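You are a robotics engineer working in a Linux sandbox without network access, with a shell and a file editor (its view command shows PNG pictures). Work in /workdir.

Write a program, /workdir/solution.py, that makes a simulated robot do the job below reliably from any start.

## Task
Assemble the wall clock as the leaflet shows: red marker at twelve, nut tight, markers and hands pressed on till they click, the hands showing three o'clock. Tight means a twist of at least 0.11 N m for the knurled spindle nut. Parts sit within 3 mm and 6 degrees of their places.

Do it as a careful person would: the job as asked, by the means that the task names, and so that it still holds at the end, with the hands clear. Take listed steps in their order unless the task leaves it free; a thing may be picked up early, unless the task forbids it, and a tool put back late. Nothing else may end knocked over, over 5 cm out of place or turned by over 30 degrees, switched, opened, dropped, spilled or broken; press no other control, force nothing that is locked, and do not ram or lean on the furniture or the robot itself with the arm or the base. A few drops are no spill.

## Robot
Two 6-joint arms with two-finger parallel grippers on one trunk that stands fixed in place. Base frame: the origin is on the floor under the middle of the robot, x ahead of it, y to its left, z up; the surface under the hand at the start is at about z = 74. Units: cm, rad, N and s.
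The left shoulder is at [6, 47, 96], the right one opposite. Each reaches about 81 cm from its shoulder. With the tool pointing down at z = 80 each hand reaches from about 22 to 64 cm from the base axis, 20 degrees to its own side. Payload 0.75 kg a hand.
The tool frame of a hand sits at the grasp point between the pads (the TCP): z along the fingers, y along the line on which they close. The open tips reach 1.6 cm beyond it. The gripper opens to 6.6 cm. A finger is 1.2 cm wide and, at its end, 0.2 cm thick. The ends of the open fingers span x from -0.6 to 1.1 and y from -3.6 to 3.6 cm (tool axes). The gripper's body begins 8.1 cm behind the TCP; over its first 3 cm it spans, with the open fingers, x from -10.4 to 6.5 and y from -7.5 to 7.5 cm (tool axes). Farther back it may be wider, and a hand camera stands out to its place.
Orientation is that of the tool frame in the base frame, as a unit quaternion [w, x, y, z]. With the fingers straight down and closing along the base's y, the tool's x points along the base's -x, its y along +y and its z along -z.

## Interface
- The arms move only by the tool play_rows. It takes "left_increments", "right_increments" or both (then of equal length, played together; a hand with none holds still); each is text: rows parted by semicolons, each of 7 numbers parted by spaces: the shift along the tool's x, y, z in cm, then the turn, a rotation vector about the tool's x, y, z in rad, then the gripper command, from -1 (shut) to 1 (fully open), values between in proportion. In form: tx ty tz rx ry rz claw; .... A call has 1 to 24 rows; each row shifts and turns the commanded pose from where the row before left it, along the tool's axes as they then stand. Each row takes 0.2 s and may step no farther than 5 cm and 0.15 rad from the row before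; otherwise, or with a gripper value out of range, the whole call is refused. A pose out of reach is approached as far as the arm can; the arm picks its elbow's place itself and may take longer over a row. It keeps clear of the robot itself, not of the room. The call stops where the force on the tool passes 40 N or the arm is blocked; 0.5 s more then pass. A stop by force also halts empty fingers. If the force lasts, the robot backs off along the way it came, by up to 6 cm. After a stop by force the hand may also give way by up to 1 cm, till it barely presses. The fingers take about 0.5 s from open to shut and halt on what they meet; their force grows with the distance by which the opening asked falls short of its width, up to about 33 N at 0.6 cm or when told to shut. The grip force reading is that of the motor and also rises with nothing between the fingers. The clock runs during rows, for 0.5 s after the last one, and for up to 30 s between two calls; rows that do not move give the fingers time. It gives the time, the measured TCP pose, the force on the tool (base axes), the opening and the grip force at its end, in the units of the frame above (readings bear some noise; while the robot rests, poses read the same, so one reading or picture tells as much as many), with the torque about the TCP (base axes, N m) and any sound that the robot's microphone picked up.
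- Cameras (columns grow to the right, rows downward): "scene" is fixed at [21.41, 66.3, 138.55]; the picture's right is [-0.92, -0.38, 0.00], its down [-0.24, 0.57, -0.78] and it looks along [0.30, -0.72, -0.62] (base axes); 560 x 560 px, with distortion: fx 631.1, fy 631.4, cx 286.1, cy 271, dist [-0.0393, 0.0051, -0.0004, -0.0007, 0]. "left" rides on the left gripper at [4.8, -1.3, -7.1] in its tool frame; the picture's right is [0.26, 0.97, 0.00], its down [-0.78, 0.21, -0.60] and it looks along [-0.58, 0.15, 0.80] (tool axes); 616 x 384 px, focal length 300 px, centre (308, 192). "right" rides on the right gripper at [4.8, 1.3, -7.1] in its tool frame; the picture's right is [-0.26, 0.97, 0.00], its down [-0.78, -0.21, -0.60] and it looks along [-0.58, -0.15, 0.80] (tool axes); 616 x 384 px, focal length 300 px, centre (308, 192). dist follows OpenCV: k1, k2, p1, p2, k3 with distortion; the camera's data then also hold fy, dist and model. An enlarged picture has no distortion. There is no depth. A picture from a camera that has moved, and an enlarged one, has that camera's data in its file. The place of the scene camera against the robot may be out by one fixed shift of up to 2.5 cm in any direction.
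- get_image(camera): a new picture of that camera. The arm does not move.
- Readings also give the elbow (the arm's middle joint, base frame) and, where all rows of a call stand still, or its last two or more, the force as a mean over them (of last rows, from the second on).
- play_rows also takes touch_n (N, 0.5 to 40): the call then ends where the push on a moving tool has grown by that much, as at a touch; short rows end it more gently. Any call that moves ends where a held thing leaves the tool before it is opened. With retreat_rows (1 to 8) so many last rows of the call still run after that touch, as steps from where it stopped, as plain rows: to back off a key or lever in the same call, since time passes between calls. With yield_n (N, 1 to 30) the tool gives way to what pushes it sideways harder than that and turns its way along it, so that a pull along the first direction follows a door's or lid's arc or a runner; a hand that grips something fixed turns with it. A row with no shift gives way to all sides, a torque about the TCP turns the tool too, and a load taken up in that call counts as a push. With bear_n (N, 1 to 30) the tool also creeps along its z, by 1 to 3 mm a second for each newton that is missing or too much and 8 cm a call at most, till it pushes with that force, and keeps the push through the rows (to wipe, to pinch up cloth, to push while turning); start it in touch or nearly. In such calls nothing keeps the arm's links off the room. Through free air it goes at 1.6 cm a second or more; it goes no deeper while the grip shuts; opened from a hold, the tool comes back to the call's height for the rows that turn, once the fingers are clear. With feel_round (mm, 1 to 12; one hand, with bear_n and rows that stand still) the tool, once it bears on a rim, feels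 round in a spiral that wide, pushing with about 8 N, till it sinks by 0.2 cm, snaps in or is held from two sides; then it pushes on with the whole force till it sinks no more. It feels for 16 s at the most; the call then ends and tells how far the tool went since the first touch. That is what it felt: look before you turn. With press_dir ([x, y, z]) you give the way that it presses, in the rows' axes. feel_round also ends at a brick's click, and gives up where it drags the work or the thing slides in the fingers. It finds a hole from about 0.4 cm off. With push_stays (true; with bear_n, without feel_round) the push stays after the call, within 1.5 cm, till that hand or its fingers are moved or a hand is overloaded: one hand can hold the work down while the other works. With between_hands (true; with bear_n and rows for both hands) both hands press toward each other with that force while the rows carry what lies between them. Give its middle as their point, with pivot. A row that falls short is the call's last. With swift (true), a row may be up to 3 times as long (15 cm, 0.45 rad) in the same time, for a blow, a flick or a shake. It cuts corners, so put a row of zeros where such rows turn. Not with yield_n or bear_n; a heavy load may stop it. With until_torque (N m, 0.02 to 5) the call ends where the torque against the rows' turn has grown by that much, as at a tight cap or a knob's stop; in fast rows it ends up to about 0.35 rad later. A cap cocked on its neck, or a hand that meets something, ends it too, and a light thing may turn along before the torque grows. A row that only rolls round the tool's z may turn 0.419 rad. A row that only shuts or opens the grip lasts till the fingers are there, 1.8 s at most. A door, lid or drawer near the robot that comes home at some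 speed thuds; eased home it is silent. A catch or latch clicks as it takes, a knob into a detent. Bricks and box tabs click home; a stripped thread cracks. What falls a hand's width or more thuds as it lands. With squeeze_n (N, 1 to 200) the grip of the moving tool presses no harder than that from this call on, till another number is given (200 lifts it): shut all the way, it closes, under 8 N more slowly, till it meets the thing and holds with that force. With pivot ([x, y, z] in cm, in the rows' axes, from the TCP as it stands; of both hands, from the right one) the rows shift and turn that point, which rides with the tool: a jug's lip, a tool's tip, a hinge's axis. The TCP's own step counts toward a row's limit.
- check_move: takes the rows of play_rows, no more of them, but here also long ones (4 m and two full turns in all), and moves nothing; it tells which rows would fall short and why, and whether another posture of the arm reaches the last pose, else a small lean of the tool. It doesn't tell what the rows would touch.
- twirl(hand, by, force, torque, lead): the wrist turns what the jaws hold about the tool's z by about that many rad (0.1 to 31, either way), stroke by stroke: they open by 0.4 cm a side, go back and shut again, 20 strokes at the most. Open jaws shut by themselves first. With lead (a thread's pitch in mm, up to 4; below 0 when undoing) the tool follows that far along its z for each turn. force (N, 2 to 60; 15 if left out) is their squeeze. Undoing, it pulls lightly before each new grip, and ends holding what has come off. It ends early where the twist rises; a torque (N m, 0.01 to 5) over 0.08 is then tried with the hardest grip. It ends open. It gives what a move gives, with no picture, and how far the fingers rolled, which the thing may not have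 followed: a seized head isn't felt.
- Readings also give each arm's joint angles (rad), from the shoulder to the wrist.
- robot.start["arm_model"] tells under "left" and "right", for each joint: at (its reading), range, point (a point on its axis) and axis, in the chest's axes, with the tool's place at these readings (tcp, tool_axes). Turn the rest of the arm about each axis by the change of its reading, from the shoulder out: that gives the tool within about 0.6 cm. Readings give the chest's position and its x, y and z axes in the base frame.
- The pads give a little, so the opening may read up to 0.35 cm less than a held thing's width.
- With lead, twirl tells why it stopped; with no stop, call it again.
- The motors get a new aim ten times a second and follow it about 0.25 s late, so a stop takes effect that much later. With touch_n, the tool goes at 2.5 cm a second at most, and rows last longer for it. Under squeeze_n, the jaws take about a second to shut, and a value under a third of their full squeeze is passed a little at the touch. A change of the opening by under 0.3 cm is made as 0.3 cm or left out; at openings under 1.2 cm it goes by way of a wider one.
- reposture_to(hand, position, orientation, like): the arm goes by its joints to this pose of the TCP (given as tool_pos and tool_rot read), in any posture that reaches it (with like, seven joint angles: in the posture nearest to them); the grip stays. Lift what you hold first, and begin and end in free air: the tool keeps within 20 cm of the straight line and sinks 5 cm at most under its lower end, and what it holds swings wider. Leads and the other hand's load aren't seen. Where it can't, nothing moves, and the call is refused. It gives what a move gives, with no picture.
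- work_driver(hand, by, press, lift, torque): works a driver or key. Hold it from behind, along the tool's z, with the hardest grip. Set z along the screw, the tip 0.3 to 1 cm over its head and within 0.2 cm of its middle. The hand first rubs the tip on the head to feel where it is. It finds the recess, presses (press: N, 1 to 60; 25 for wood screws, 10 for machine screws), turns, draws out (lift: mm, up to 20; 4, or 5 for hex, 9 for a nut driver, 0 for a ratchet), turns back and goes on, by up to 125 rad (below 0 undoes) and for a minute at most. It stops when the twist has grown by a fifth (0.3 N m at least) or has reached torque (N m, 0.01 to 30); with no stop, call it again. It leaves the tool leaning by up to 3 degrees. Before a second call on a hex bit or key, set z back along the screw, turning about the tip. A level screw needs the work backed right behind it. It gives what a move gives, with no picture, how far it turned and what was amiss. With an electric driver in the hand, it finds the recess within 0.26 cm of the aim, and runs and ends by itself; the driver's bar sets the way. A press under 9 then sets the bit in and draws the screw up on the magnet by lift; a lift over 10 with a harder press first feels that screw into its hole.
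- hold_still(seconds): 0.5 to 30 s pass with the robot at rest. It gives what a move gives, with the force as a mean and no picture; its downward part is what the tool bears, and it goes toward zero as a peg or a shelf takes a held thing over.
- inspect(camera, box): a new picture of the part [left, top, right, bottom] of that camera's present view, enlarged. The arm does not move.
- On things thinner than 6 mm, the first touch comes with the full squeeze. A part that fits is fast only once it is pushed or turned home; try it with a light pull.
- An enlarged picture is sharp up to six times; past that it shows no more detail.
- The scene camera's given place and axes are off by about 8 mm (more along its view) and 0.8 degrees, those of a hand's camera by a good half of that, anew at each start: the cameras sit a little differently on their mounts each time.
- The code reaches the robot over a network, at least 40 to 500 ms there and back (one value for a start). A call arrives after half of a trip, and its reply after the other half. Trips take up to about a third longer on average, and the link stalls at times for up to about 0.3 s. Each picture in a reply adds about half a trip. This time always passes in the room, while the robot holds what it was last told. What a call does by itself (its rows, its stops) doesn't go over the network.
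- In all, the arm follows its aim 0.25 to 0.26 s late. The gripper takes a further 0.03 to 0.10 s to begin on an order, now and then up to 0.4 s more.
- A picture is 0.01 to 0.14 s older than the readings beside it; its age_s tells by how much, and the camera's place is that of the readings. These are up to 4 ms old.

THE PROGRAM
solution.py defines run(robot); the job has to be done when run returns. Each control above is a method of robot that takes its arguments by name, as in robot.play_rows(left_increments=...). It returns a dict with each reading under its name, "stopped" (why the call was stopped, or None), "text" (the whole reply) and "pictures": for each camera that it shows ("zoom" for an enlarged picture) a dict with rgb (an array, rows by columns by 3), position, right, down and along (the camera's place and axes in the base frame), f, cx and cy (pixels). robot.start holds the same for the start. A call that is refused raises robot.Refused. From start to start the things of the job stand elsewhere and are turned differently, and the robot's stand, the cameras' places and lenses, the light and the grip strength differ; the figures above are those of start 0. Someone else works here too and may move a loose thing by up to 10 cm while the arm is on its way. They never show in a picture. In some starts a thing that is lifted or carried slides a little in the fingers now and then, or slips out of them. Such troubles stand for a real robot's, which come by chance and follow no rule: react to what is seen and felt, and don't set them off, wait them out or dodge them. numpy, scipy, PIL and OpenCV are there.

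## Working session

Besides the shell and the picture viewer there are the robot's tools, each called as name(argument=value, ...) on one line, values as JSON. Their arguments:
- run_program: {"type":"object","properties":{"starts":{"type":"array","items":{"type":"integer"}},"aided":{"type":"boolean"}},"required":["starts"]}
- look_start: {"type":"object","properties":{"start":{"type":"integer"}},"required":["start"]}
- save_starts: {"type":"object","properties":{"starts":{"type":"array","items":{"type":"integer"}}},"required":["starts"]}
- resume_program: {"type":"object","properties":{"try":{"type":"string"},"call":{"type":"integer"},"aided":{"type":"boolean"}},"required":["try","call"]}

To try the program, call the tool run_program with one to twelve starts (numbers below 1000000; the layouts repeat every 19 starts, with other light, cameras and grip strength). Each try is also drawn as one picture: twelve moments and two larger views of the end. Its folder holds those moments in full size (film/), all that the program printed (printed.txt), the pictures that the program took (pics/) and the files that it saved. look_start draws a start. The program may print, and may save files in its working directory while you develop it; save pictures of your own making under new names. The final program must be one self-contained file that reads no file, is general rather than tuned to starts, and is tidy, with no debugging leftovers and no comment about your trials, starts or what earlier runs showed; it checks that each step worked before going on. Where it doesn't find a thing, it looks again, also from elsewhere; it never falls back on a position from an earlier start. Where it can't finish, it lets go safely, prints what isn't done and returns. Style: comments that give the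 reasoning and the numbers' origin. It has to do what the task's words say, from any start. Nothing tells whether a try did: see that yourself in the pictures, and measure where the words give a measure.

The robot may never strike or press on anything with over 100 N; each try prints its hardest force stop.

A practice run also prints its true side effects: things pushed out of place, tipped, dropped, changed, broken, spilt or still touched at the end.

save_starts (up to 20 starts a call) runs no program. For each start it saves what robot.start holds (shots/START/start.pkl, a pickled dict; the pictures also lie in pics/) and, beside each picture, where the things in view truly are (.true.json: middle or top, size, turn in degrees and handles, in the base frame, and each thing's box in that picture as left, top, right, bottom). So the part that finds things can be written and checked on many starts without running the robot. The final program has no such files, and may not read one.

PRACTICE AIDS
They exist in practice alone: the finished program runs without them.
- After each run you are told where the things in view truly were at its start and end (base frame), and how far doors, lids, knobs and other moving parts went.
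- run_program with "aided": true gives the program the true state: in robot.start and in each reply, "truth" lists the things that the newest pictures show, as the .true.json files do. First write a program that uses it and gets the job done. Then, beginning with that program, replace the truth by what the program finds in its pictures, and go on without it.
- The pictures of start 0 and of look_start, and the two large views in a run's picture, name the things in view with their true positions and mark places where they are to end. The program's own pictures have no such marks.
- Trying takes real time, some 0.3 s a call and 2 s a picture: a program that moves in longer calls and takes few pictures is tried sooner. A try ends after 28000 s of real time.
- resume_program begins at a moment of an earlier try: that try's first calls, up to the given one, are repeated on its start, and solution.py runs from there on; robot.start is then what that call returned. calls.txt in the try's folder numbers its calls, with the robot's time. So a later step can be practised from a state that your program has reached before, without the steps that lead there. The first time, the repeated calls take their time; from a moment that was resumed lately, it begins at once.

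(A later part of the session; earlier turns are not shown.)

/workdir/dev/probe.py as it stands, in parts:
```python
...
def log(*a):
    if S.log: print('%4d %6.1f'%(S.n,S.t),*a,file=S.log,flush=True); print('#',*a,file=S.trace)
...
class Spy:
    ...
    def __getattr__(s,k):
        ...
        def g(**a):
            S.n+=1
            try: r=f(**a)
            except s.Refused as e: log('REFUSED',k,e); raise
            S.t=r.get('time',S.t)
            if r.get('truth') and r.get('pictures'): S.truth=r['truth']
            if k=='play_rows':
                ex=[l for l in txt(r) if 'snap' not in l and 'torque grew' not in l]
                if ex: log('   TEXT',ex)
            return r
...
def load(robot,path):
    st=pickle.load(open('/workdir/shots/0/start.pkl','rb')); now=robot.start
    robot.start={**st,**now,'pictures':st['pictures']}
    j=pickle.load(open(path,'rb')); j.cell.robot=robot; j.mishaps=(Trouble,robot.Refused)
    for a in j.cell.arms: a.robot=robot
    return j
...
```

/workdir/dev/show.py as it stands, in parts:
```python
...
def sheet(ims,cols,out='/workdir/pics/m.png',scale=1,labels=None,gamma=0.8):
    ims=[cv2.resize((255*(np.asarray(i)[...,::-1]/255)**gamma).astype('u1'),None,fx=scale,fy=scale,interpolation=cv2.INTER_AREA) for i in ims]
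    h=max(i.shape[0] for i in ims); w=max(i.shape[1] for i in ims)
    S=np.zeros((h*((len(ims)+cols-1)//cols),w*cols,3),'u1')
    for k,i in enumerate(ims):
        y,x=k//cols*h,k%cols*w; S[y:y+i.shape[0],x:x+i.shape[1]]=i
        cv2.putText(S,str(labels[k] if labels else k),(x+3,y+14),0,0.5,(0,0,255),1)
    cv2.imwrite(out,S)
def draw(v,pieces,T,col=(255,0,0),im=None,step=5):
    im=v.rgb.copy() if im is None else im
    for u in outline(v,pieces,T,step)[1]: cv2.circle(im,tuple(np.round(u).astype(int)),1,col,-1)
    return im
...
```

View /workdir/runs/035_start4/film.png

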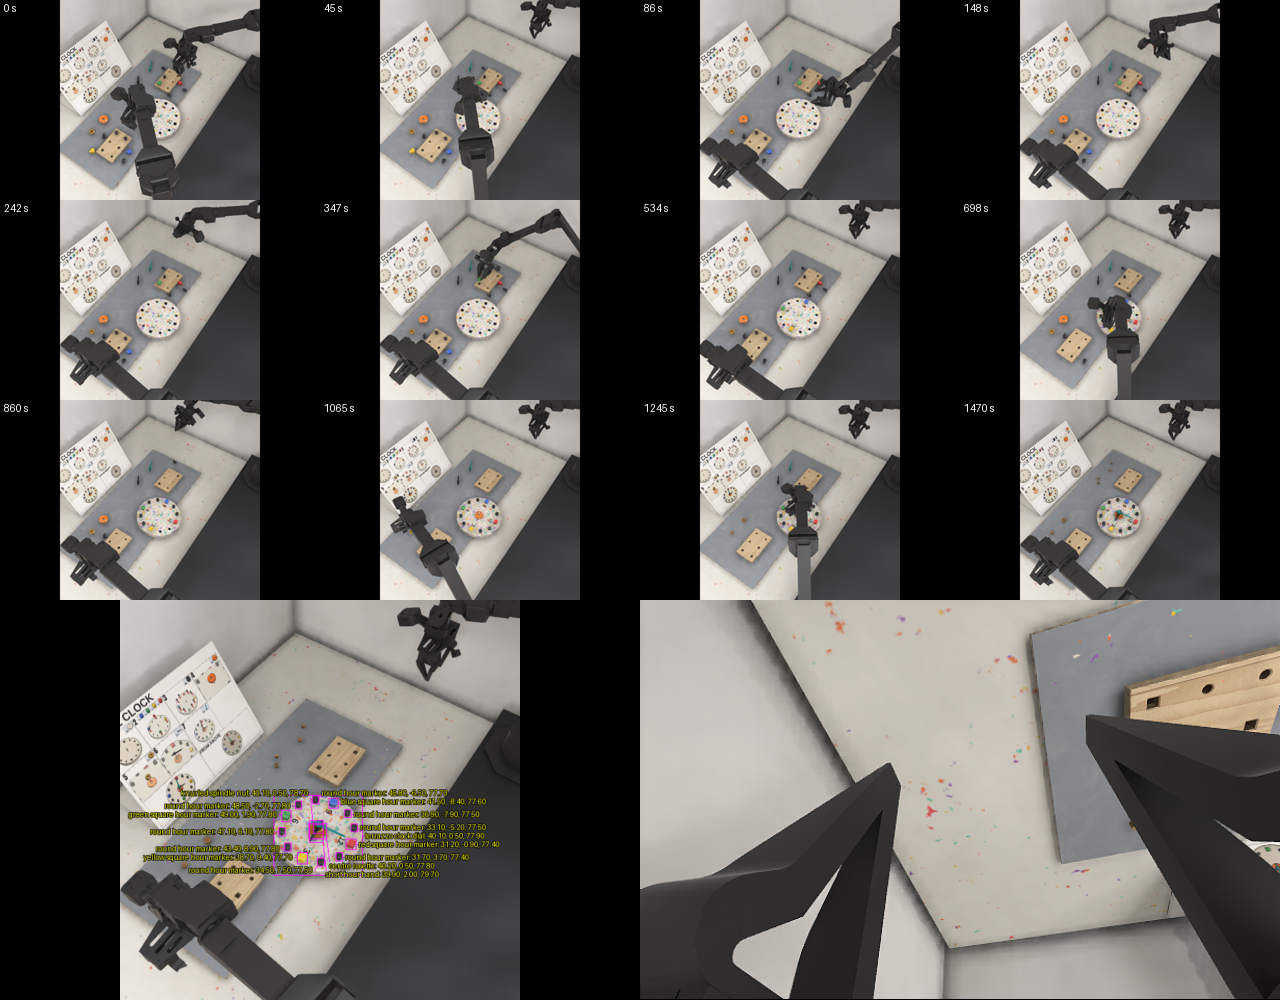

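```bash
cd /workdir; sed -i "s/if 'snap' not in l and/if 'snap' not in l and 'stops so far' not in l and/" dev/probe.py; cat > lg.sh <<'E'
#!/bin/bash
# lg.sh RUN [from to]
grep -v "TEXT \['stops so far: [0-9]*'\]" /workdir/runs/$1/log.txt | awk -v a=${2:-0} -v b=${3:-99999} '$1>=a && $1<=b {$2=""; print}' | sed 's/ marker//; s/black //; s/vs truth //' | cut -c1-${W:-140}
E
cat > tr.sh <<'E'
#!/bin/bash
awk -v a=$2 -v b=$3 '$1>=a && $1<=b && $1!="#"' /workdir/runs/$1/trace.txt | tr -s ' '
E
chmod +x lg.sh tr.sh; ./lg.sh 035_start1 0 690 | grep -v "dial True"; ./tr.sh 035_start4 698 707; ./tr.sh 035_start4 314 318;  ./tr.sh 035_start4 453 455
```

```text
13  fingers left True 0.90
24  fingers right True 0.80
79  calibrate True 24 median 0.7 [1.1 1.68 1.73] dial [38.01 -7.77 77.33] tilt 2.8
79  search None all
294  searched True 36 views
294  blue square [39.1 12.6 75.6] [1 2 -1] tilt 90/90 2
294  green square [ 51.5 -26.3 77. ] [3 4 -1] tilt 13/0 2
294  yellow square [49.9 26.1 75.7] [0 2 -1] tilt 89/90 2
294  red square [ 39.7 -35.1 75.6] [0 2 -2] tilt 90/90 2
294  round [46.3 10.7 76.9] [0 2 -2] tilt 0/0 1
294  round [ 57.6 -32.6 75.5] [2 2 -2] tilt 90/90 1
294  round [51.8 10.6 76.9] [0 2 -2] tilt 0/0 1
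294  round [51.8 15.8 76.9] [-1 2 -2] tilt 0/0 2
294  round [ 51.3 -36.7 76.9] [1 3 -2] tilt 0/0 1
294  round [ 45.9 -31.5 77.1] [0 3 0] tilt 7/0 2
294  round [41.1 23.2 75.5] [-1 3 -2] tilt 89/90 2
294  round [ 41.3 -25.4 75.5] [1 0 -2] tilt 89/90 1
294  orange rosette [62.3 8. 76.1] [0 2 -2] tilt 0/0 2
294  brass nut [62.4 16.5 76.2] [0 2 -2] tilt 0/0 1
294  hour hand [ 62.1 -21. 76.2] [2 2 -1] tilt 0/0 1
294  teal minute hand [ 62. -32.5 76.3] no truth 1
294  FIT red square try 1
294  move red square right from [ 39.7 -35.1 75.6] tilt 90 hold 45
299  see True moved 1 -1 0 1.00 [1 2 -2] tilt 90/90 3
303  down True [ 0.4 -0.1 0.2] F -4 -3 4 calls 4 q2 2.18
309  inhand True [ 3.1 -0. -1.7] [-0.3 -1.2 -0.6] 1.00 w 1.69
319  enter [ 0.3 -0.6 4. ] F -1 -5 2 pushes 0 calls 10 q2 1.43 q4 1.25 tilt 47 hour 0
322  press True [18] sank 6.9
324  FIT green square try 1
324  move green square right from [ 51.5 -26.3 77. ] tilt 13 hold 20
327  see True moved -1 -1 1 1.00 [1 2 0] tilt 1/0 3
333  down True [-0.1 -0.3 -0.7] F 2 1 2 calls 6 q2 1.24
338  inhand True [-0.5 0.1 -0.3] [-1.1 -2.6 1.3] 0.92 w 1.73
352  enter [ 0.4 -0.3 1.9] F 0 0 2 pushes 0 calls 14 q2 1.32 q4 0.99 tilt 20 hour 6
355  press True [18] sank 3.8
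357  FIT yellow square try 1
357  move yellow square left from [49.9 26.1 75.7] tilt 89 hold -89 stopover [48.2 29.4 75.6] tilt 90
361  see True moved 0 0 0 1.00 [0 2 -1] tilt 89/90 3
365  down True [-0.1 -0.4 1.2] F 2 -1 2 calls 4 q2 1.43
369  inhand True [-0.3 -0. -0.2] [ 0.2 -0. 0.3] 0.99 w 1.69
375  move yellow square left from [48.2 30.1 75.6] tilt 90 hold 45
379  see True moved -1 0 0 1.00 [-1 1 -1] tilt 89/90 1
383  down True [-0.3 -0.3 0.8] F -5 1 4 calls 4 q2 1.77
389  inhand True [0.3 0.1 0.1] [ 0.5 -0.5 0.2] 0.99 w 1.69
395  enter [ 0.2 -1.3 3.2] F -1 0 3 pushes 0 calls 6 q2 1.29 q4 0.93 tilt 44 hour 3
399  press True [22] sank 4.9
401  FIT blue square try 1
401  move blue square left from [39.1 12.6 75.6] tilt 90 hold -110 stopover [ 23.8 -12.5 74.7] tilt 90
404  see True moved 0 0 0 1.00 [0 2 -1] tilt 90/90 3
408  down True [ 0.1 0.7 -1.1] F 1 -1 2 calls 4 q2 1.04
413  inhand True [-0.3 0.4 -0.1] [ 0.4 1.2 -0.6] 0.95 w 1.69
428  move blue square right from [ 23.8 -13.3 74.7] tilt 90 hold 45
432  see True moved 1 1 0 0.88 [1 1 -2] tilt 89/90 1
445  down False [-1.4 -1.4 39.1] F -1 -1 2 calls 13 q2 2.48
445  !! Trying again (square): the fingers met something on their way down
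447  search [ 23.74 -13.23 78.43] ['blue square']
590  searched False 45 views
590  MISSING blue square
590  !! Trying again (square): the blue square was not found
590  search None ['blue square']
597  TEXT ['the right forearm leant on something, up to 51 N', 'hardest press of base, trunk or arm so far: 45 N', 'stops so far: 1', 'stopp
597  !! Trying again (square): the right arm was stopped: stopped in row 15 (right hand): the arm was blocked (forearm on something outside)
597  search None ['blue square']
598  TEXT ['the right forearm leant on something, up to 26 N', 'hardest press of base, trunk or arm so far: 45 N', 'stops so far: 1']
600  TEXT ['hardest press of base, trunk or arm so far: 45 N', 'stops so far: 1']
601  TEXT ['hardest press of base, trunk or arm so far: 45 N', 'stops so far: 1']
603  TEXT ['hardest press of base, trunk or arm so far: 45 N', 'stops so far: 1']
604  TEXT ['hardest press of base, trunk or arm so far: 45 N', 'stops so far: 1']
606  TEXT ['hardest press of base, trunk or arm so far: 45 N', 'stops so far: 1']
607  TEXT ['hardest press of base, trunk or arm so far: 45 N', 'stops so far: 1']
609  TEXT ['hardest press of base, trunk or arm so far: 45 N', 'stops so far: 1']
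610  TEXT ['hardest press of base, trunk or arm so far: 45 N', 'stops so far: 1']
613  TEXT ['hardest press of base, trunk or arm so far: 45 N', 'stops so far: 1']
614  TEXT ['hardest press of base, trunk or arm so far: 45 N', 'stops so far: 1']
616  TEXT ['hardest press of base, trunk or arm so far: 45 N', 'stops so far: 1']
617  TEXT ['hardest press of base, trunk or arm so far: 45 N', 'stops so far: 1']
619  TEXT ['hardest press of base, trunk or arm so far: 45 N', 'stops so far: 1']
620  TEXT ['hardest press of base, trunk or arm so far: 45 N', 'stops so far: 1']
623  TEXT ['hardest press of base, trunk or arm so far: 45 N', 'stops so far: 1']
624  TEXT ['hardest press of base, trunk or arm so far: 45 N', 'stops so far: 1']
626  TEXT ['hardest press of base, trunk or arm so far: 45 N', 'stops so far: 1']
627  TEXT ['hardest press of base, trunk or arm so far: 45 N', 'stops so far: 1']
629  TEXT ['hardest press of base, trunk or arm so far: 45 N', 'stops so far: 1']
630  TEXT ['hardest press of base, trunk or arm so far: 45 N', 'stops so far: 1']
631  TEXT ['hardest press of base, trunk or arm so far: 45 N', 'stops so far: 1']
633  TEXT ['hardest press of base, trunk or arm so far: 45 N', 'stops so far: 1']
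634  TEXT ['hardest press of base, trunk or arm so far: 45 N', 'stops so far: 1']
636  TEXT ['hardest press of base, trunk or arm so far: 45 N', 'stops so far: 1']
637  TEXT ['hardest press of base, trunk or arm so far: 45 N', 'stops so far: 1']
639  TEXT ['hardest press of base, trunk or arm so far: 45 N', 'stops so far: 1']
640  TEXT ['hardest press of base, trunk or arm so far: 45 N', 'stops so far: 1']
642  TEXT ['hardest press of base, trunk or arm so far: 45 N', 'stops so far: 1']
643  TEXT ['hardest press of base, trunk or arm so far: 45 N', 'stops so far: 1']
645  TEXT ['hardest press of base, trunk or arm so far: 45 N', 'stops so far: 1']
646  TEXT ['hardest press of base, trunk or arm so far: 45 N', 'stops so far: 1']
648  TEXT ['hardest press of base, trunk or arm so far: 45 N', 'stops so far: 1']
649  TEXT ['hardest press of base, trunk or arm so far: 45 N', 'stops so far: 1']
651  TEXT ['hardest press of base, trunk or arm so far: 45 N', 'stops so far: 1']
652  TEXT ['hardest press of base, trunk or arm so far: 45 N', 'stops so far: 1']
653  searched True 17 views
653  blue square [ 23.8 -13.2 74.8] [1 1 -1] tilt 89/90 2
653  FIT blue square try 2
653  move blue square right from [ 23.8 -13.2 74.8] tilt 89 hold 45
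654  TEXT ['hardest press of base, trunk or arm so far: 45 N', 'stops so far: 1']
655  TEXT ['hardest press of base, trunk or arm so far: 45 N', 'stops so far: 1']
656  TEXT ['hardest press of base, trunk or arm so far: 45 N', 'stops so far: 1']
657  TEXT ['hardest press of base, trunk or arm so far: 45 N', 'stops so far: 1']
658  see True moved 1 0 0 0.90 [1 1 -1] tilt 89/90 3
659  TEXT ['hardest press of base, trunk or arm so far: 45 N', 'stops so far: 1']
660  TEXT ['hardest press of base, trunk or arm so far: 45 N', 'stops so far: 1']
661  TEXT ['hardest press of base, trunk or arm so far: 45 N', 'stops so far: 1']
662  TEXT ['hardest press of base, trunk or arm so far: 45 N', 'stops so far: 1']
663  TEXT ['hardest press of base, trunk or arm so far: 45 N', 'stops so far: 1']
664  TEXT ['hardest press of base, trunk or arm so far: 45 N', 'stops so far: 1']
665  TEXT ['hardest press of base, trunk or arm so far: 45 N', 'stops so far: 1']
666  TEXT ['hardest press of base, trunk or arm so far: 45 N', 'stops so far: 1']
667  TEXT ['hardest press of base, trunk or arm so far: 45 N', 'stops so far: 1']
668  TEXT ['hardest press of base, trunk or arm so far: 45 N', 'stops so far: 1']
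669  TEXT ['hardest press of base, trunk or arm so far: 45 N', 'stops so far: 1']
670  TEXT ['hardest press of base, trunk or arm so far: 45 N', 'stops so far: 1']
671  TEXT ['hardest press of base, trunk or arm so far: 45 N', 'stops so far: 1']
671  down False [-0.3 -0.6 38.3] F 0 -1 2 calls 13 q2 2.48
671  !! Trying again (square): the fingers met something on their way down
672  TEXT ['hardest press of base, trunk or arm so far: 45 N', 'stops so far: 1']
673  TEXT ['hardest press of base, trunk or arm so far: 45 N', 'stops so far: 1']
673  search [ 23.87 -13.16 78.39] ['blue square']
674  TEXT ['hardest press of base, trunk or arm so far: 45 N', 'stops so far: 1']
675  TEXT ['hardest press of base, trunk or arm so far: 45 N', 'stops so far: 1']
676  TEXT ['hardest press of base, trunk or arm so far: 45 N', 'stops so far: 1']
678  TEXT ['hardest press of base, trunk or arm so far: 45 N', 'stops so far: 1']
679  TEXT ['hardest press of base, trunk or arm so far: 45 N', 'stops so far: 1']
680  TEXT ['hardest press of base, trunk or arm so far: 45 N', 'stops so far: 1']
682  searched True 2 views
682  blue square [ 23.9 -13.2 74.7] [1 1 -2] tilt 89/90 1
682  FIT blue square try 3
682  move blue square right from [ 23.9 -13.2 74.7] tilt 89 hold 45
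683  TEXT ['hardest press of base, trunk or arm so far: 45 N', 'stops so far: 1']
684  TEXT ['hardest press of base, trunk or arm so far: 45 N', 'stops so far: 1']
685  see True moved 0 2 -4 1.00 [1 3 -5] tilt 101/90 2
685  !! Trying again (square): seen from close by, it can't be taken this way
686  TEXT ['hardest press of base, trunk or arm so far: 45 N', 'stops so far: 1']
687  TEXT ['hardest press of base, trunk or arm so far: 45 N', 'stops so far: 1']
687  FIT blue square try 4
687  move blue square right from [ 23.9 -13. 74.3] tilt 101 hold -110 stopover [ 23.8 -19.5 74.7] tilt 90
688  TEXT ['hardest press of base, trunk or arm so far: 45 N', 'stops so far: 1']
689  TEXT ['hardest press of base, trunk or arm so far: 45 N', 'stops so far: 1']
690  see True moved 2 0 0 0.92 [3 3 -5] tilt 101/90 1
 698 l push cmd 3 9 -8 | mv 0 1 -6 | dqc 9 10 9 -7 11 | lag 2 82 9 -3 35 | F -2 5 9 q2 0.97 z 78.14 w 1.46 tq 0.01 
 699 l push cmd -1 5 -9 | mv 0 0 0 | dqc 1 13 5 -7 2 | lag 3 93 16 -12 35 | F -2 2 14 q2 0.97 z 78.12 w 1.46 tq 0.07 
 700 l push cmd -1 3 -6 | mv 0 0 0 | dqc 0 10 3 -5 1 | lag 4 102 18 -21 36 | F 1 -8 16 q2 0.98 z 78.11 w 1.46 tq 0.06 
 701 l push cmd -3 -1 -5 | mv 0 0 -1 | dqc -5 8 -1 -2 -6 | lag 1 107 14 -29 31 | F 1 2 18 q2 0.97 z 77.99 w 1.46 tq 0.12 snap
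 702 l ease cmd 5 -16 14 | mv 1 0 0 | dqc -1 -18 -14 29 -31 | lag -1 86 8 2 -4 | F -8 21 19 q2 0.96 z 78.01 w 1.46 tq -0.11 
 703 l open_to cmd 0 0 0 | mv 0 -4 -3 | dqc 0 0 0 0 0 | lag -1 83 7 -2 21 | F -2 5 11 q2 0.96 z 77.71 w 2.50 tq 0.02 
 704 l lift cmd 4 -22 49 | mv 1 0 2 | dqc 7 -103 13 -15 -42 | lag 0 0 0 0 0 | F 0 3 0 q2 0.97 z 77.93 w 2.50 tq -0.07 
 705 r open_to cmd 0 0 0 | mv -2 -1 -3 | dqc 0 0 0 0 0 | lag 0 -8 -8 1 4 | F -1 0 -2 q2 1.95 z 98.51 w 2.45 tq -0.06 
 314 r push cmd -2 -3 -10 | mv 0 0 0 | dqc -1 13 4 -5 1 | lag 6 26 9 -28 -3 | F -1 -2 16 q2 0.93 z 78.05 w 1.68 tq -0.13 
 315 r push cmd -3 -3 -12 | mv 0 0 0 | dqc -1 16 5 -5 0 | lag 5 43 12 -34 -1 | F 3 0 21 q2 0.94 z 78.05 w 1.68 tq 0.03 snap
 316 r ease cmd 13 9 43 | mv 0 0 0 | dqc -5 -55 -12 34 1 | lag 1 -16 5 -3 -4 | F -4 -2 6 q2 0.93 z 78.03 w 1.68 tq 0.03 
 317 r open_to cmd 0 0 0 | mv 0 0 0 | dqc 0 0 0 0 0 | lag 0 -14 0 -7 0 | F -2 -2 4 q2 0.93 z 78.04 w 2.69 tq 0.01 snap
 318 r lift cmd 4 3 59 | mv 0 0 33 | dqc 0 -106 16 -21 24 | lag 2 -57 5 0 -8 | F 11 8 -4 q2 0.94 z 81.38 w 2.69 tq -0.02 
 453 l ease cmd 4 -19 8 | mv 1 0 0 | dqc 0 -15 -19 30 -43 | lag -3 64 3 7 4 | F -13 16 22 q2 1.77 z 77.97 w 1.68 tq -0.25 
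 454 l open_to cmd 0 0 0 | mv 0 -5 -2 | dqc 0 0 0 0 0 | lag -4 62 4 -3 29 | F -6 8 12 q2 1.77 z 77.72 w 2.81 tq -0.17 
 455 l lift cmd 7 -21 76 | mv 6 -14 54 | dqc 4 -182 8 -40 -8 | lag -14 14 5 -1 58 | F 3 -6 -5 q2 1.78 z 83.08 w 2.69 tq -0.01 
```

```bash
cd /workdir; sed -i "s/ and 'stops so far' not in l and/ and 'so far' not in l and/" dev/probe.py; cat > lg.sh <<'E'
#!/bin/bash
grep -v "TEXT \[\('[^']*so far[^']*'\(, \)\?\)*\]" /workdir/runs/$1/log.txt | awk -v a=${2:-0} -v b=${3:-99999} '$1>=a && $1<=b {$2=""; print}' | sed 's/ marker//; s/black //; s/vs truth //' | cut -c1-${W:-140}
E
./tr.sh 035_start1 429 436; ./tr.sh 035_start1 590 598; echo; grep -E " l (swing|lift)" runs/035_start4/trace.txt | awk '$1<400' | tr -s ' ' | awk '{print $1,$20,$21,$22,$23,$24,$25,$31,$33}' | tr '\n' ';'; ls runs/035_start1/film runs/035_start1/pics | head -30
```

```text
 429 r open_to cmd 0 0 0 | mv -2 0 -5 | dqc 0 0 0 0 0 | lag -5 -4 -5 4 -6 | F -1 -1 1 q2 1.94 z 98.69 w 2.70 tq -0.01 
 430 l swing cmd 125 576 173 | mv 130 577 184 | dqc 1136 -1055 973 161 450 | lag -42 16 121 44 -134 | F 0 -1 1 q2 1.93 z 103.09 w 2.66 tq 0.01 
 431 r swing cmd -135 302 -210 | mv -131 303 -206 | dqc 729 499 548 2141 -807 | lag -2 2 5 5 4 | F 2 2 3 q2 2.48 z 78.93 w 2.70 tq 0.03 
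 433 r swing cmd 0 1 -17 | mv 0 1 0 | dqc -3 70 -14 51 32 | lag -5 71 -11 50 36 | F 1 1 3 q2 2.47 z 78.81 w 2.70 tq 0.02 
 434 r steer cmd 0 0 -24 | mv 0 -1 -1 | dqc 0 98 -17 91 46 | lag -5 165 -28 143 83 | F 0 1 3 q2 2.45 z 78.67 w 2.70 tq 0.09 
 435 r steer cmd 0 0 -22 | mv 0 0 0 | dqc 0 94 -23 72 49 | lag -5 259 -51 215 132 | F 0 0 3 q2 2.43 z 78.65 w 2.70 tq 0.03 
 436 r steer cmd 0 0 -22 | mv 0 0 -1 | dqc 0 93 -30 56 47 | lag -6 351 -82 265 180 | F 0 0 3 q2 2.40 z 78.58 w 2.70 tq 0.04 
 591 r open_to cmd 0 0 0 | mv -1 1 -3 | dqc 0 0 0 0 0 | lag 363 -432 123 -211 -707 | F 0 0 0 q2 1.94 z 97.93 w 0.00 tq 0.01 
 593 l swing cmd -180 326 14 | mv -281 249 -9 | dqc 581 -720 869 -181 320 | lag -132 230 8 60 -161 | F 0 -1 2 q2 1.93 z 105.60 w 0.00 tq -0.03 
 594 r swing cmd -29 118 -19 | mv -5 29 19 | dqc 366 347 -274 55 413 | lag 618 -87 -141 -183 -397 | F -5 1 -4 q2 1.66 z 99.98 w 0.00 tq -0.06 
 596 r open_to cmd 0 0 0 | mv -1 0 1 | dqc 0 0 0 0 0 | lag 618 -87 -140 -183 -399 | F -4 0 -3 q2 1.66 z 100.04 w 0.00 tq -0.06 
 597 r swing cmd 1 -228 -83 | mv 49 -85 -101 | dqc -1066 396 48 443 159 | lag 0 0 0 0 0 | F 0 5 1 q2 1.71 z 90.27 w 0.00 tq 0.05 
 598 r open_to cmd 0 0 0 | mv 0 0 0 | dqc 0 0 0 0 0 | lag -1 0 -1 1 -1 | F 2 -2 1 q2 1.71 z 90.27 w 0.00 tq 0.01 

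4 | lag 5 7 -7 -5 4 2.33;14 | lag 6 -1 -11 -2 -4 1.93;30 | lag 0 2 -3 -4 4 2.10;32 | lag -3 -6 -10 5 -1 1.30;34 | lag 3 -9 -5 1 1 0.53;36 | lag 2 -19 3 -4 2 1.16;38 | lag 1 -20 4 -5 2 1.76;40 | lag 3 -14 5 -3 -4 0.67;42 | lag -1 -4 1 0 4 2.06;44 | lag 4 1 -19 0 0 1.17;46 | lag -2 -9 -1 0 2 0.55;48 | lag -2 -20 1 9 3 0.88;50 | lag 9 -19 5 3 1 1.78;52 | lag 3 -5 -16 -5 -3 1.13;55 | lag 8 2 0 -2 2 1.93;133 | lag 2 -11 -7 -6 0 1.26;137 | lag -1 -13 -3 -1 2 1.76;144 | lag 3 -2 -22 -3 -2 1.25;155 | lag -4 -13 -1 -3 1 1.75;164 | lag 1 0 -14 -4 -1 1.60;167 | lag -5 -9 -5 2 -3 1.55;170 | lag 1 -5 -8 4 0 1.54;174 | lag -2 -32 34 5 -4 0.55;181 | lag 1 -23 5 4 1 1.33;185 | lag 5 3 0 -3 3 1.92;250 | lag 0 -3 -14 2 0 1.69;254 | lag -1 -10 5 -6 -2 0.97;260 | lag 2 -10 12 1 1 1.36;263 | lag 5 -6 8 0 4 1.72;266 | lag -3 -8 -6 4 -2 1.17;271 | lag 3 -13 -3 3 -2 1.08;274 | lag -6 -20 17 7 3 1.21;277 | lag -7 -18 3 4 2 1.90;282 | lag -3 -7 -9 6 -1 1.61;294 | lag 4 -4 8 -1 3 1.92;321 | lag 2 -9 1 -5 2 1.73;323 | lag 4 -7 7 -4 2 1.73;328 | lag -1 -48 -2 2 -5 1.73;329 | lag -6 -6 0 4 3 1.26;331 | lag -6 -4 -12 5 3 1.17;345 | lag -7 28 -28 51 -4 1.16;347 | lag -87 -24 -26 117 3 1.92;397 | lag -6 -42 28 107 1 1.19;399 | lag -7 -37 39 111 2 1.22;runs/035_start1/film:
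00_0s.png
01_38s.png
02_75s.png
03_118s.png
04_171s.png
05_243s.png
06_383s.png
07_527s.png
08_686s.png
09_802s.png
10_946s.png
11_1074s.png

runs/035_start1/pics:
000_left.json
000_left.png
000_right.json
000_right.png
000_scene.json
000_scene.png
008_zoom.json
008_zoom.png
012_zoom.json
012_zoom.png
015_zoom.json
015_zoom.png
021_zoom.json
021_zoom.png
025_zoom.json
```

```bash
cd /workdir; ./lg.sh 035_start3 0 300 | grep -v "dial True"; ./lg.sh 035_start3 300 690 | grep -E "enter|!!|TEXT|down False|press False|inhand False|see False"; ./lg.sh 035_start3 452 480; ./lg.sh 035_start3 686 730;  ./lg.sh 035_start3 808 822
```

```text
13  fingers left True 0.95
24  fingers right True 0.90
81  calibrate True 24 median 1.0 [1.78 1.83 2.29] dial [ 49.95 -12.56 77.41] tilt 0.4
81  search None all
154  searched True 13 views
154  blue square [41.5 17.5 75.7] [-4 -3 -1] tilt 89/90 1
154  green square [ 55.4 -26.1 77. ] [-6 -2 -1] tilt 0/0 1
154  yellow square [55. 25.4 75.7] [-3 -3 -1] tilt 90/90 2
154  red square [ 49.9 -36.6 77. ] [-6 -3 -1] tilt 0/0 1
154  round [ 37.1 -35.4 74.7] [-6 -2 -1] tilt 90/90 2
154  round [ 55.4 -36.5 77. ] [-6 -2 -1] tilt 0/0 2
154  round [43.7 23.4 75.6] [-5 -3 -1] tilt 90/90 1
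154  round [ 55.4 -31.3 77. ] [-6 -2 -1] tilt 0/0 1
154  round [55.6 16. 77. ] [-4 -3 -1] tilt 0/0 1
154  round [ 42.7 -28.7 75.6] [-6 -2 -1] tilt 90/90 1
154  round [44. 9.4 75.6] [-5 -2 -1] tilt 89/90 1
154  round [55.5 10.9 77. ] [-5 -2 -1] tilt 0/0 1
154  orange rosette [66.1 8.4 76.2] [-4 -2 -1] tilt 0/0 1
154  brass nut [66.2 16.8 76.3] [-3 -3 -1] tilt 0/0 1
154  hour hand [ 65.9 -20.6 76.3] [-6 -3 0] tilt 0/0 1
154  teal minute hand [ 65.9 -32.1 76.4] no truth 2
154  FIT blue square try 1
154  move blue square left from [41.5 17.5 75.7] tilt 89 hold 54
157  see True moved 0 1 0 1.00 [-4 -2 -1] tilt 89/90 2
165  down True [-0.5 0.1 -0.7] F -3 1 5 calls 8 q2 1.53
170  inhand True [-0.1 0.8 -0. ] [ 0.1 -3.1 0.2] 0.83 w 1.69
183  enter [ 1.5 -2.3 4.2] F 4 -5 7 pushes 1 calls 13 q2 0.98 q4 0.76 tilt 52 hour 9
187  press True [22] sank 5.1
189  FIT green square try 1
189  move green square right from [ 55.4 -26.1 77. ] tilt 0 hold 20
193  see True moved 0 0 0 0.76 [-6 -2 -1] tilt 0/0 2
210  down True [-0.5 0.3 -2.1] F -6 -2 1 calls 17 q2 1.31
215  inhand True [-0.7 0. -0.2] [ 0.5 -1. -0.3] 0.99 w 1.69
229  enter [0.3 0.5 7.3] F 0 0 3 pushes 4 calls 14 q2 1.66 q4 0.71 tilt 18 hour 6
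233  inhand True [-0.1 -0. 0.1] [0.2 0.1 0.3] 1.00 w 1.69
245  enter [-0.6 -1.5 3.4] F 2 4 7 pushes 4 calls 12 q2 1.66 q4 0.71 tilt 19 hour 6
248  press True [18] sank 3.2
250  FIT red square try 1
250  move red square right from [ 49.9 -36.6 77. ] tilt 0 hold 29
253  see True moved 0 0 0 1.00 [-6 -3 -1] tilt 0/0 2
261  down True [-0.1 0.2 -0.9] F 0 0 2 calls 8 q2 1.73
266  inhand True [-0.3 0.2 -0.1] [0. 1.5 0.3] 0.96 w 1.69
276  enter [-0.2 0.6 1.5] F 0 -1 6 pushes 0 calls 10 q2 1.12 q4 0.71 tilt 30 hour 0
279  press True [18] sank 0.9
281  FIT yellow square try 1
281  move yellow square left from [55. 25.4 75.7] tilt 90 hold 70 stopover [23.1 11. 74.8] tilt 90
285  see True moved -1 2 0 0.92 [-5 -1 -1] tilt 90/90 3
289  down True [-0.3 0.1 -0.5] F -4 1 3 calls 4 q2 1.13
293  inhand True [ 2.5 0.1 -2.8] [ 0.3 -0.7 0.5] 0.99 w 1.69
299  move yellow square right from [23.6 10.2 74.8] tilt 90 hold 45
321  enter [0.1 1.4 3.9] F -4 -1 2 pushes 0 calls 7 q2 1.66 q4 0.86 tilt 44 hour 3
354  enter [-0. -0.5 0.2] F 1 1 6 pushes 1 calls 13 q2 1.26 q4 1.05 tilt 54 hour 8
362  !! Trying again (round): seen from close by, it can't be taken this way
386  enter [1. 0.4 1.2] F -3 -3 8 pushes 1 calls 10 q2 1.15 q4 0.81 tilt 17 hour 1
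417  enter [ 0.6 -0.4 3.2] F 1 -1 5 pushes 0 calls 14 q2 1.39 q4 0.74 tilt 17 hour 2
455  enter [ 1.1 -0.2 3.2] F -3 5 4 pushes 0 calls 17 q2 1.09 q4 0.54 tilt 33 hour 7
464  press False [33] sank 4.0
465  !! Trying again (round): it keeled over
500  enter [ 1.4 -0.5 2.5] F 1 1 4 pushes 0 calls 12 q2 1.07 q4 0.56 tilt 32 hour 7
551  enter [0.1 0.9 3.4] F -4 -2 3 pushes 0 calls 6 q2 1.14 q4 0.70 tilt 46 hour 11
602  enter [-0.4 1. 2.9] F -7 -2 4 pushes 0 calls 10 q2 1.53 q4 1.28 tilt 57 hour 5
635  enter [0.1 0.8 1.1] F 3 3 6 pushes 1 calls 15 q2 1.72 q4 0.71 tilt 20 hour 4
683  enter [0.5 0.1 4.3] F 0 -2 5 pushes 0 calls 9 q2 1.13 q4 0.73 tilt 45 hour 10
455  enter [ 1.1 -0.2 3.2] F -3 5 4 pushes 0 calls 17 q2 1.09 q4 0.54 tilt 33 hour 7
464  press False [33] sank 4.0
465  inhand True [ 1.1 -0.5 -1.7] [ 0.1 -86.7 0.1] 0.77 w 1.44
465  !! Trying again (round): it keeled over
467  inhand True [-0.4 0.3 0.1] [-0.1 83.4 -0. ] 1.00 w 1.44
469  inhand True [0.1 0. 0. ] [ 0. 0.2 -0. ] 0.99 w 1.44
474  FIT round try 1
474  move round left from [55.6 16. 77. ] tilt 0 hold 29
477  see True moved 0 0 0 1.00 [-4 -3 -1] tilt 0/0 2
686  press True [18] sank 4.0
688  FIT orange rosette try 1
688  move orange rosette left from [66.1 8.4 76.2] tilt 0 hold 45 stopover [36.1 -0.6 73.9] tilt 0
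692  see False moved 0 0 0 0.28 [-4 -2 -1] tilt 0/0 1
692  !! Trying again (rosette): it is no longer where it was
694  search [66.09 8.74 83.95] ['orange rosette']
706  searched True 3 views
706  orange rosette [66.1 8.4 76.2] [-4 -2 -1] tilt 0/0 2
706  FIT orange rosette try 2
706  move orange rosette left from [66.1 8.4 76.2] tilt 0 hold 45 stopover [36.3 3. 73.9] tilt 0
709  see False moved 0 0 0 0.00 [-4 -2 -1] tilt 0/0 2
709  !! Trying again (rosette): it is no longer where it was
711  search [66.05 8.35 84.21] ['orange rosette']
723  searched True 3 views
723  orange rosette [66.1 8.4 76.2] [-4 -2 -1] tilt 0/0 2
723  FIT orange rosette try 3
723  move orange rosette left from [66.1 8.4 76.2] tilt 0 hold 45 stopover [36.2 0.2 73.9] tilt 0
726  see False moved 0 0 0 0.47 [-4 -2 -1] tilt 0/0 2
726  !! Trying again (rosette): it is no longer where it was
728  search [65.85 8.37 83.9 ] ['orange rosette']
810  searched True 3 views
810  orange rosette [66.1 8.4 76.3] [-4 -2 0] tilt 0/0 1
810  FIT orange rosette try 8
810  move orange rosette left from [66.1 8.4 76.3] tilt 0 hold 45 stopover [35.8 -3.3 73.9] tilt 0
813  see True moved -1 0 2 0.92 [-6 -2 1] tilt 1/0 2
813  !! Trying again (rosette): seen from close by, it can't be taken this way
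815  FIT orange rosette try 9
815  move orange rosette left from [66. 8.4 76.4] tilt 1 hold 45 stopover [36. 1.6 73.9] tilt 0
817  TEXT ['stops so far: 1, the hardest at 40 N', 'stopped in row 10 (left hand): the force on the tool passed its limit at 40 N (the readi
817  !! Trying again (rosette): the left arm was stopped: stopped in row 10 (left hand): the force on the tool passed its limit at 40 N (the
819  FIT orange rosette try 10
819  move orange rosette left from [66. 8.4 76.4] tilt 1 hold 45 stopover [35.5 3.9 73.9] tilt 0
```

```bash
cd /workdir; ./lg.sh 035_start7 0 400 | grep -E "fingers|calib|searched|MISS"; ./lg.sh 035_start7 300 890 | grep -E "enter|!!|TEXT|down False|press False|inhand False|see False|stopover" | uniq; ./lg.sh 035_start7 410 445
```

```text
13  fingers left True 0.86
24  fingers right True 0.84
80  calibrate True 24 median 0.8 [1.61 1.64 1.87] dial [ 48.11 -10.89 77.3 ] tilt 0.2
350  searched False 51 views
350  MISSING round
378  enter [0.5 0.5 4.4] F -3 -3 6 pushes 0 calls 13 q2 1.57 q4 0.84 tilt 18 hour 12
419  enter [ 0.8 -0.4 3. ] F 0 -1 4 pushes 0 calls 14 q2 1.08 q4 0.88 tilt 29 hour 6
428  press False [33] sank 3.5
429  !! Trying again (square): it keeled over
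473  enter [ 0.5 -0.2 6.5] F -2 1 15 pushes 4 calls 12 q2 1.06 q4 0.77 tilt 46 hour 3
490  enter [ 1.1 -1.2 8.7] F 0 2 13 pushes 4 calls 13 q2 1.03 q4 0.79 tilt 45 hour 3
503  enter [1.7 0. 0.2] F 0 3 10 pushes 0 calls 9 q2 1.06 q4 0.76 tilt 44 hour 3
508  move blue square left from [43.4 18. 75.6] tilt 89 hold 90 stopover [29.3 11.4 74.7] tilt 90
561  enter [ 1.4 -0.3 3.8] F 1 -4 5 pushes 0 calls 15 q2 1.97 q4 0.76 tilt 53 hour 9
600  enter [-0.1 -0.3 3.3] F -2 -2 3 pushes 0 calls 7 q2 1.08 q4 0.87 tilt 29 hour 6
640  enter [-0.1 0.6 2.4] F -1 0 3 pushes 0 calls 12 q2 1.30 q4 0.76 tilt 19 hour 7
669  enter [0.3 0.3 0.2] F 1 -7 9 pushes 3 calls 10 q2 1.15 q4 0.88 tilt 54 hour 1
675  move round right from [ 43.8 -26.3 75.5] tilt 89 hold -89 stopover [ 44. -27.2 75.5] tilt 90
723  enter [ 1.3 -0.2 3.9] F -3 -5 2 pushes 0 calls 6 q2 1.05 q4 1.22 tilt 49 hour 2
728  move round left from [49.9 6.4 75.5] tilt 90 hold 110 stopover [28.1 -9.1 74.6] tilt 90
780  enter [ 1.7 -0.3 3.9] F -2 -7 6 pushes 0 calls 10 q2 1.04 q4 0.90 tilt 47 hour 4
785  move round right from [ 48.7 -30.9 75.5] tilt 90 hold 100 stopover [ 44.2 -28. 75.5] tilt 90
829  enter [-0.1 0.6 3.1] F -8 -4 4 pushes 0 calls 10 q2 1.08 q4 0.84 tilt 44 hour 5
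834  move round left from [59.9 16.7 75.5] tilt 90 hold 90 stopover [43.9 2.5 75.5] tilt 90
878  enter [-0.6 -0. 2.7] F -3 0 4 pushes 0 calls 11 q2 1.43 q4 1.05 tilt 45 hour 8
884  !! Trying again (round): there is no room to take it
884  !! Giving up: too many mishaps in one step
885  !! Not done: round, black round marker, orange rosette, brass nut, black hour hand, teal minute hand
419  enter [ 0.8 -0.4 3. ] F 0 -1 4 pushes 0 calls 14 q2 1.08 q4 0.88 tilt 29 hour 6
428  press False [33] sank 3.5
429  inhand True [ 0.3 0. -1.1] [ 0. -69.7 0.5] 0.97 w 1.68
429  !! Trying again (square): it keeled over
431  inhand True [-0.2 0. 1. ] [-0.1 69.3 -0.1] 0.99 w 1.68
433  inhand True [ 0.2 -0. 0. ] [-0.1 -0.2 0.1] 0.99 w 1.68
439  FIT yellow square try 1
439  move yellow square left from [55.7 28.6 75.6] tilt 89 hold 45
444  see True moved -1 0 0 1.00 [-3 7 -2] tilt 89/90 1
```

```bash
cd /workdir; ./lg.sh 035_start7 380 410; ./tr.sh 035_start7 415 430; echo; ./lg.sh 035_start3 420 440; ./tr.sh 035_start3 452 466; echo; ./tr.sh 035_start3 689 693; ./tr.sh 035_start3 814 818
```

```text
381  press True [18] sank 4.4
383  FIT green square try 1
383  move green square right from [ 56.9 -25.4 76.9] tilt 0 hold 29
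386  see True moved 0 0 0 0.99 [1 6 -2] tilt 0/0 2
400  down True [-0.3 -0.7 -1.8] F -6 -1 2 calls 14 q2 1.26
405  inhand True [-0.8 -0.1 -0.5] [ 0.2 -0.6 -0.2] 0.99 w 1.68
 415 r steer cmd 1 1 0 | mv 1 1 1 | dqc 0 0 0 -3 -5 | lag 4 -12 -4 -2 -2 | F 0 -1 2 q2 1.07 z 78.88 w 1.68 tq -0.01 
 416 r steer cmd 0 0 -5 | mv 1 1 -1 | dqc 0 7 2 -1 -7 | lag 3 -6 -7 6 5 | F 2 2 2 q2 1.07 z 78.75 w 1.68 tq -0.03 
 417 r steer cmd -1 -1 -5 | mv -1 0 -4 | dqc 0 8 1 2 0 | lag 2 -7 -4 6 4 | F -2 -3 4 q2 1.07 z 78.31 w 1.68 tq -0.02 
 418 r steer cmd 0 -1 -4 | mv 0 -1 -2 | dqc 0 7 1 -3 -3 | lag 3 -4 -1 6 -1 | F 0 -1 5 q2 1.07 z 78.15 w 1.68 tq -0.07 
 419 r steer cmd -1 0 -3 | mv 0 0 -2 | dqc 0 4 0 3 -3 | lag 3 -3 -1 11 1 | F 0 -1 4 q2 1.08 z 77.91 w 1.68 tq -0.01 
 420 r push cmd -4 -5 -16 | mv 0 0 -2 | dqc -2 22 6 3 1 | lag 1 15 3 17 6 | F 2 1 12 q2 1.08 z 77.67 w 1.68 tq -0.03 
 421 r push cmd -2 -2 -8 | mv 0 0 0 | dqc -1 12 2 1 -1 | lag 0 27 6 18 6 | F 0 -2 16 q2 1.08 z 77.66 w 1.68 tq -0.08 
 422 r push cmd -3 -4 -11 | mv 0 0 -1 | dqc -2 15 5 2 2 | lag -1 41 7 21 16 | F 2 2 20 q2 1.09 z 77.57 w 1.68 tq -0.07 
 423 r push cmd -2 -1 -6 | mv 0 0 0 | dqc 1 9 2 2 -1 | lag -1 49 11 23 12 | F -2 -2 26 q2 1.09 z 77.57 w 1.68 tq -0.15 
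 424 r push cmd -2 -2 -5 | mv 0 0 0 | dqc -1 7 3 1 2 | lag -1 54 20 19 8 | F -5 -6 25 q2 1.09 z 77.57 w 1.68 tq -0.01 
 425 r push cmd -4 -7 -13 | mv 0 0 0 | dqc -4 18 8 3 5 | lag -5 72 28 22 13 | F 4 6 35 q2 1.10 z 77.56 w 1.68 tq -0.21 
 426 r push cmd 2 6 7 | mv 0 0 0 | dqc 5 -9 -5 -1 -5 | lag -1 63 21 25 10 | F -4 0 33 q2 1.10 z 77.56 w 1.68 tq -0.07 
 427 r push cmd -2 1 -2 | mv 0 0 0 | dqc 3 2 2 2 1 | lag 2 67 20 30 14 | F 0 0 33 q2 1.10 z 77.56 w 1.68 tq -0.19 
 428 r ease cmd 20 12 52 | mv 0 0 0 | dqc -2 -72 -20 -30 -14 | lag -1 -6 2 1 -2 | F -7 -5 10 q2 1.08 z 77.56 w 1.68 tq -0.03 
 430 r lift cmd 4 4 61 | mv -2 -2 25 | dqc 1 -103 -5 22 49 | lag 0 -60 -9 5 -1 | F -2 -1 -5 q2 1.07 z 80.00 w 1.68 tq -0.01 

420  press True [18] sank 3.2
422  FIT round try 1
422  move round left from [55.5 10.9 77. ] tilt 0 hold 29
426  see True moved 1 0 0 1.00 [-4 -2 -1] tilt 0/0 2
433  down True [-0.3 -0.2 -1.3] F -2 1 4 calls 7 q2 1.16
438  inhand True [-0.5 0.4 -0.4] [-0.2 3.1 0.1] 0.90 w 1.44
 452 l steer cmd 1 0 -4 | mv 3 -1 -1 | dqc 0 8 1 7 -13 | lag 3 -6 -10 -11 1 | F 1 -3 2 q2 1.08 z 78.87 w 1.44 tq 0.03 
 453 l steer cmd -2 0 -5 | mv -1 0 -3 | dqc 0 8 1 -15 -1 | lag 1 -2 -10 -6 3 | F 1 -2 4 q2 1.08 z 78.59 w 1.44 tq -0.02 
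 454 l steer cmd -1 1 -5 | mv 0 0 -1 | dqc 0 8 1 -3 -4 | lag 0 5 -13 -7 8 | F -1 1 5 q2 1.08 z 78.50 w 1.44 tq 0.03 
 455 l steer cmd -1 1 -4 | mv 0 1 -3 | dqc 0 6 0 -6 0 | lag -3 4 -8 2 4 | F -3 5 4 q2 1.08 z 78.16 w 1.44 tq -0.01 
 456 l push cmd -5 8 -23 | mv 0 0 -3 | dqc 1 28 10 0 7 | lag -2 25 3 0 16 | F 7 -10 11 q2 1.09 z 77.85 w 1.44 tq -0.03 
 457 l push cmd 0 1 -5 | mv 0 0 -1 | dqc 0 9 -2 0 -4 | lag -1 32 1 -1 15 | F 4 -5 15 q2 1.09 z 77.77 w 1.44 tq -0.05 
 458 l push cmd -1 3 -9 | mv 0 0 0 | dqc 2 13 1 1 -1 | lag 0 45 2 4 16 | F 0 2 18 q2 1.09 z 77.76 w 1.44 tq 0.02 
 459 l push cmd -2 6 -14 | mv 0 0 0 | dqc 1 18 6 1 3 | lag 2 62 9 0 18 | F -3 5 24 q2 1.10 z 77.75 w 1.44 tq 0.08 
 460 l push cmd -3 5 -11 | mv 0 0 0 | dqc 0 14 6 0 4 | lag 2 75 16 -2 21 | F 0 -1 30 q2 1.11 z 77.74 w 1.44 tq 0.08 
 461 l push cmd -1 0 -2 | mv 0 0 0 | dqc -2 3 1 -1 0 | lag 1 78 16 -7 24 | F 3 -4 32 q2 1.11 z 77.74 w 1.44 tq -0.01 
 462 l push cmd 1 -1 2 | mv 0 0 0 | dqc 1 -1 -2 0 -2 | lag 2 77 12 -2 23 | F -3 5 31 q2 1.10 z 77.74 w 1.44 tq -0.05 
 463 l push cmd -3 4 -8 | mv 0 0 0 | dqc 0 9 5 0 4 | lag 1 86 18 -2 26 | F 3 -3 34 q2 1.11 z 77.73 w 1.44 tq 0.01 
 464 l ease cmd 15 -24 65 | mv 0 0 0 | dqc -1 -88 -18 2 -26 | lag 0 -1 -1 4 3 | F -2 3 8 q2 1.09 z 77.76 w 1.44 tq 0.03 
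 466 l lift cmd 3 -6 69 | mv -1 2 34 | dqc -1 -110 -8 2 59 | lag -1 -47 -11 3 -4 | F 6 -7 -4 q2 1.08 z 81.12 w 1.44 tq 0.01 

 689 l open_to cmd 0 0 0 | mv -2 1 -4 | dqc 0 0 0 0 0 | lag 14 11 130 -19 -161 | F 1 0 2 q2 1.94 z 103.27 w 5.26 tq -0.01 
 690 r swing cmd -174 -398 148 | mv -169 -390 186 | dqc -798 -1004 796 899 593 | lag -12 -4 3 2 -4 | F -3 1 0 q2 1.92 z 99.01 w 2.45 tq -0.04 
 691 l swing cmd 287 -369 -179 | mv 287 -364 -191 | dqc -554 1222 -1112 542 -794 | lag 0 55 6 49 -81 | F -2 1 3 q2 0.83 z 83.96 w 5.26 tq 0.06 
 693 l open_to cmd 0 0 0 | mv 0 0 0 | dqc 0 0 0 0 0 | lag 0 55 5 50 -80 | F -2 1 2 q2 0.83 z 83.92 w 5.26 tq -0.03 
 814 l open_to cmd 0 0 0 | mv 0 0 0 | dqc 0 0 0 0 0 | lag 49 -74 -108 -889 -8 | F -17 6 18 q2 0.86 z 78.17 w 5.18 tq 0.11 
 815 l lift cmd 9 7 44 | mv -3 -1 11 | dqc -49 -57 134 819 14 | lag 24 -164 -67 -683 -171 | F 12 -12 -2 q2 0.99 z 79.92 w 5.26 tq 0.43 
 816 l open_to cmd 0 0 0 | mv 0 0 0 | dqc 0 0 0 0 0 | lag 25 -164 -67 -679 -172 | F 11 -12 -3 q2 0.99 z 79.92 w 5.26 tq 0.44 
 817 l swing cmd -1 12 -73 | mv 8 8 -9 | dqc 106 68 -41 -889 -188 | lag 0 0 0 0 0 | F 10 -8 0 q2 0.95 z 78.22 w 5.22 tq 0.07 
 818 l open_to cmd 0 0 0 | mv 0 0 0 | dqc 0 0 0 0 0 | lag 0 1 -2 0 1 | F 10 -7 0 q2 0.95 z 78.21 w 5.22 tq 0.06 
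```

```bash
cd /workdir; cat > /tmp/p.py <<'E'
import sys; sys.path.insert(0,'/workdir/dev')
from show import *
ims=[];lab=[]
for arg in sys.argv[1:]:
    run,ns=arg.split(':'); P=pickle.load(open(f'/workdir/runs/{run}/pics.pkl','rb'))
    for n in map(int,ns.split(',')):
        k,tag,v,pieces,T=min(P,key=lambda p:abs(p[0]-n)); ims.append(draw(v,pieces,T)); lab.append(f'{run} {k} {tag}')
sheet(ims,3,scale=0.7,labels=lab)
E
python3 /tmp/p.py 035_start7:404,429,431 035_start3:692,709,813 035_start4:1098,1109,1168
```

```text
(no output)
```

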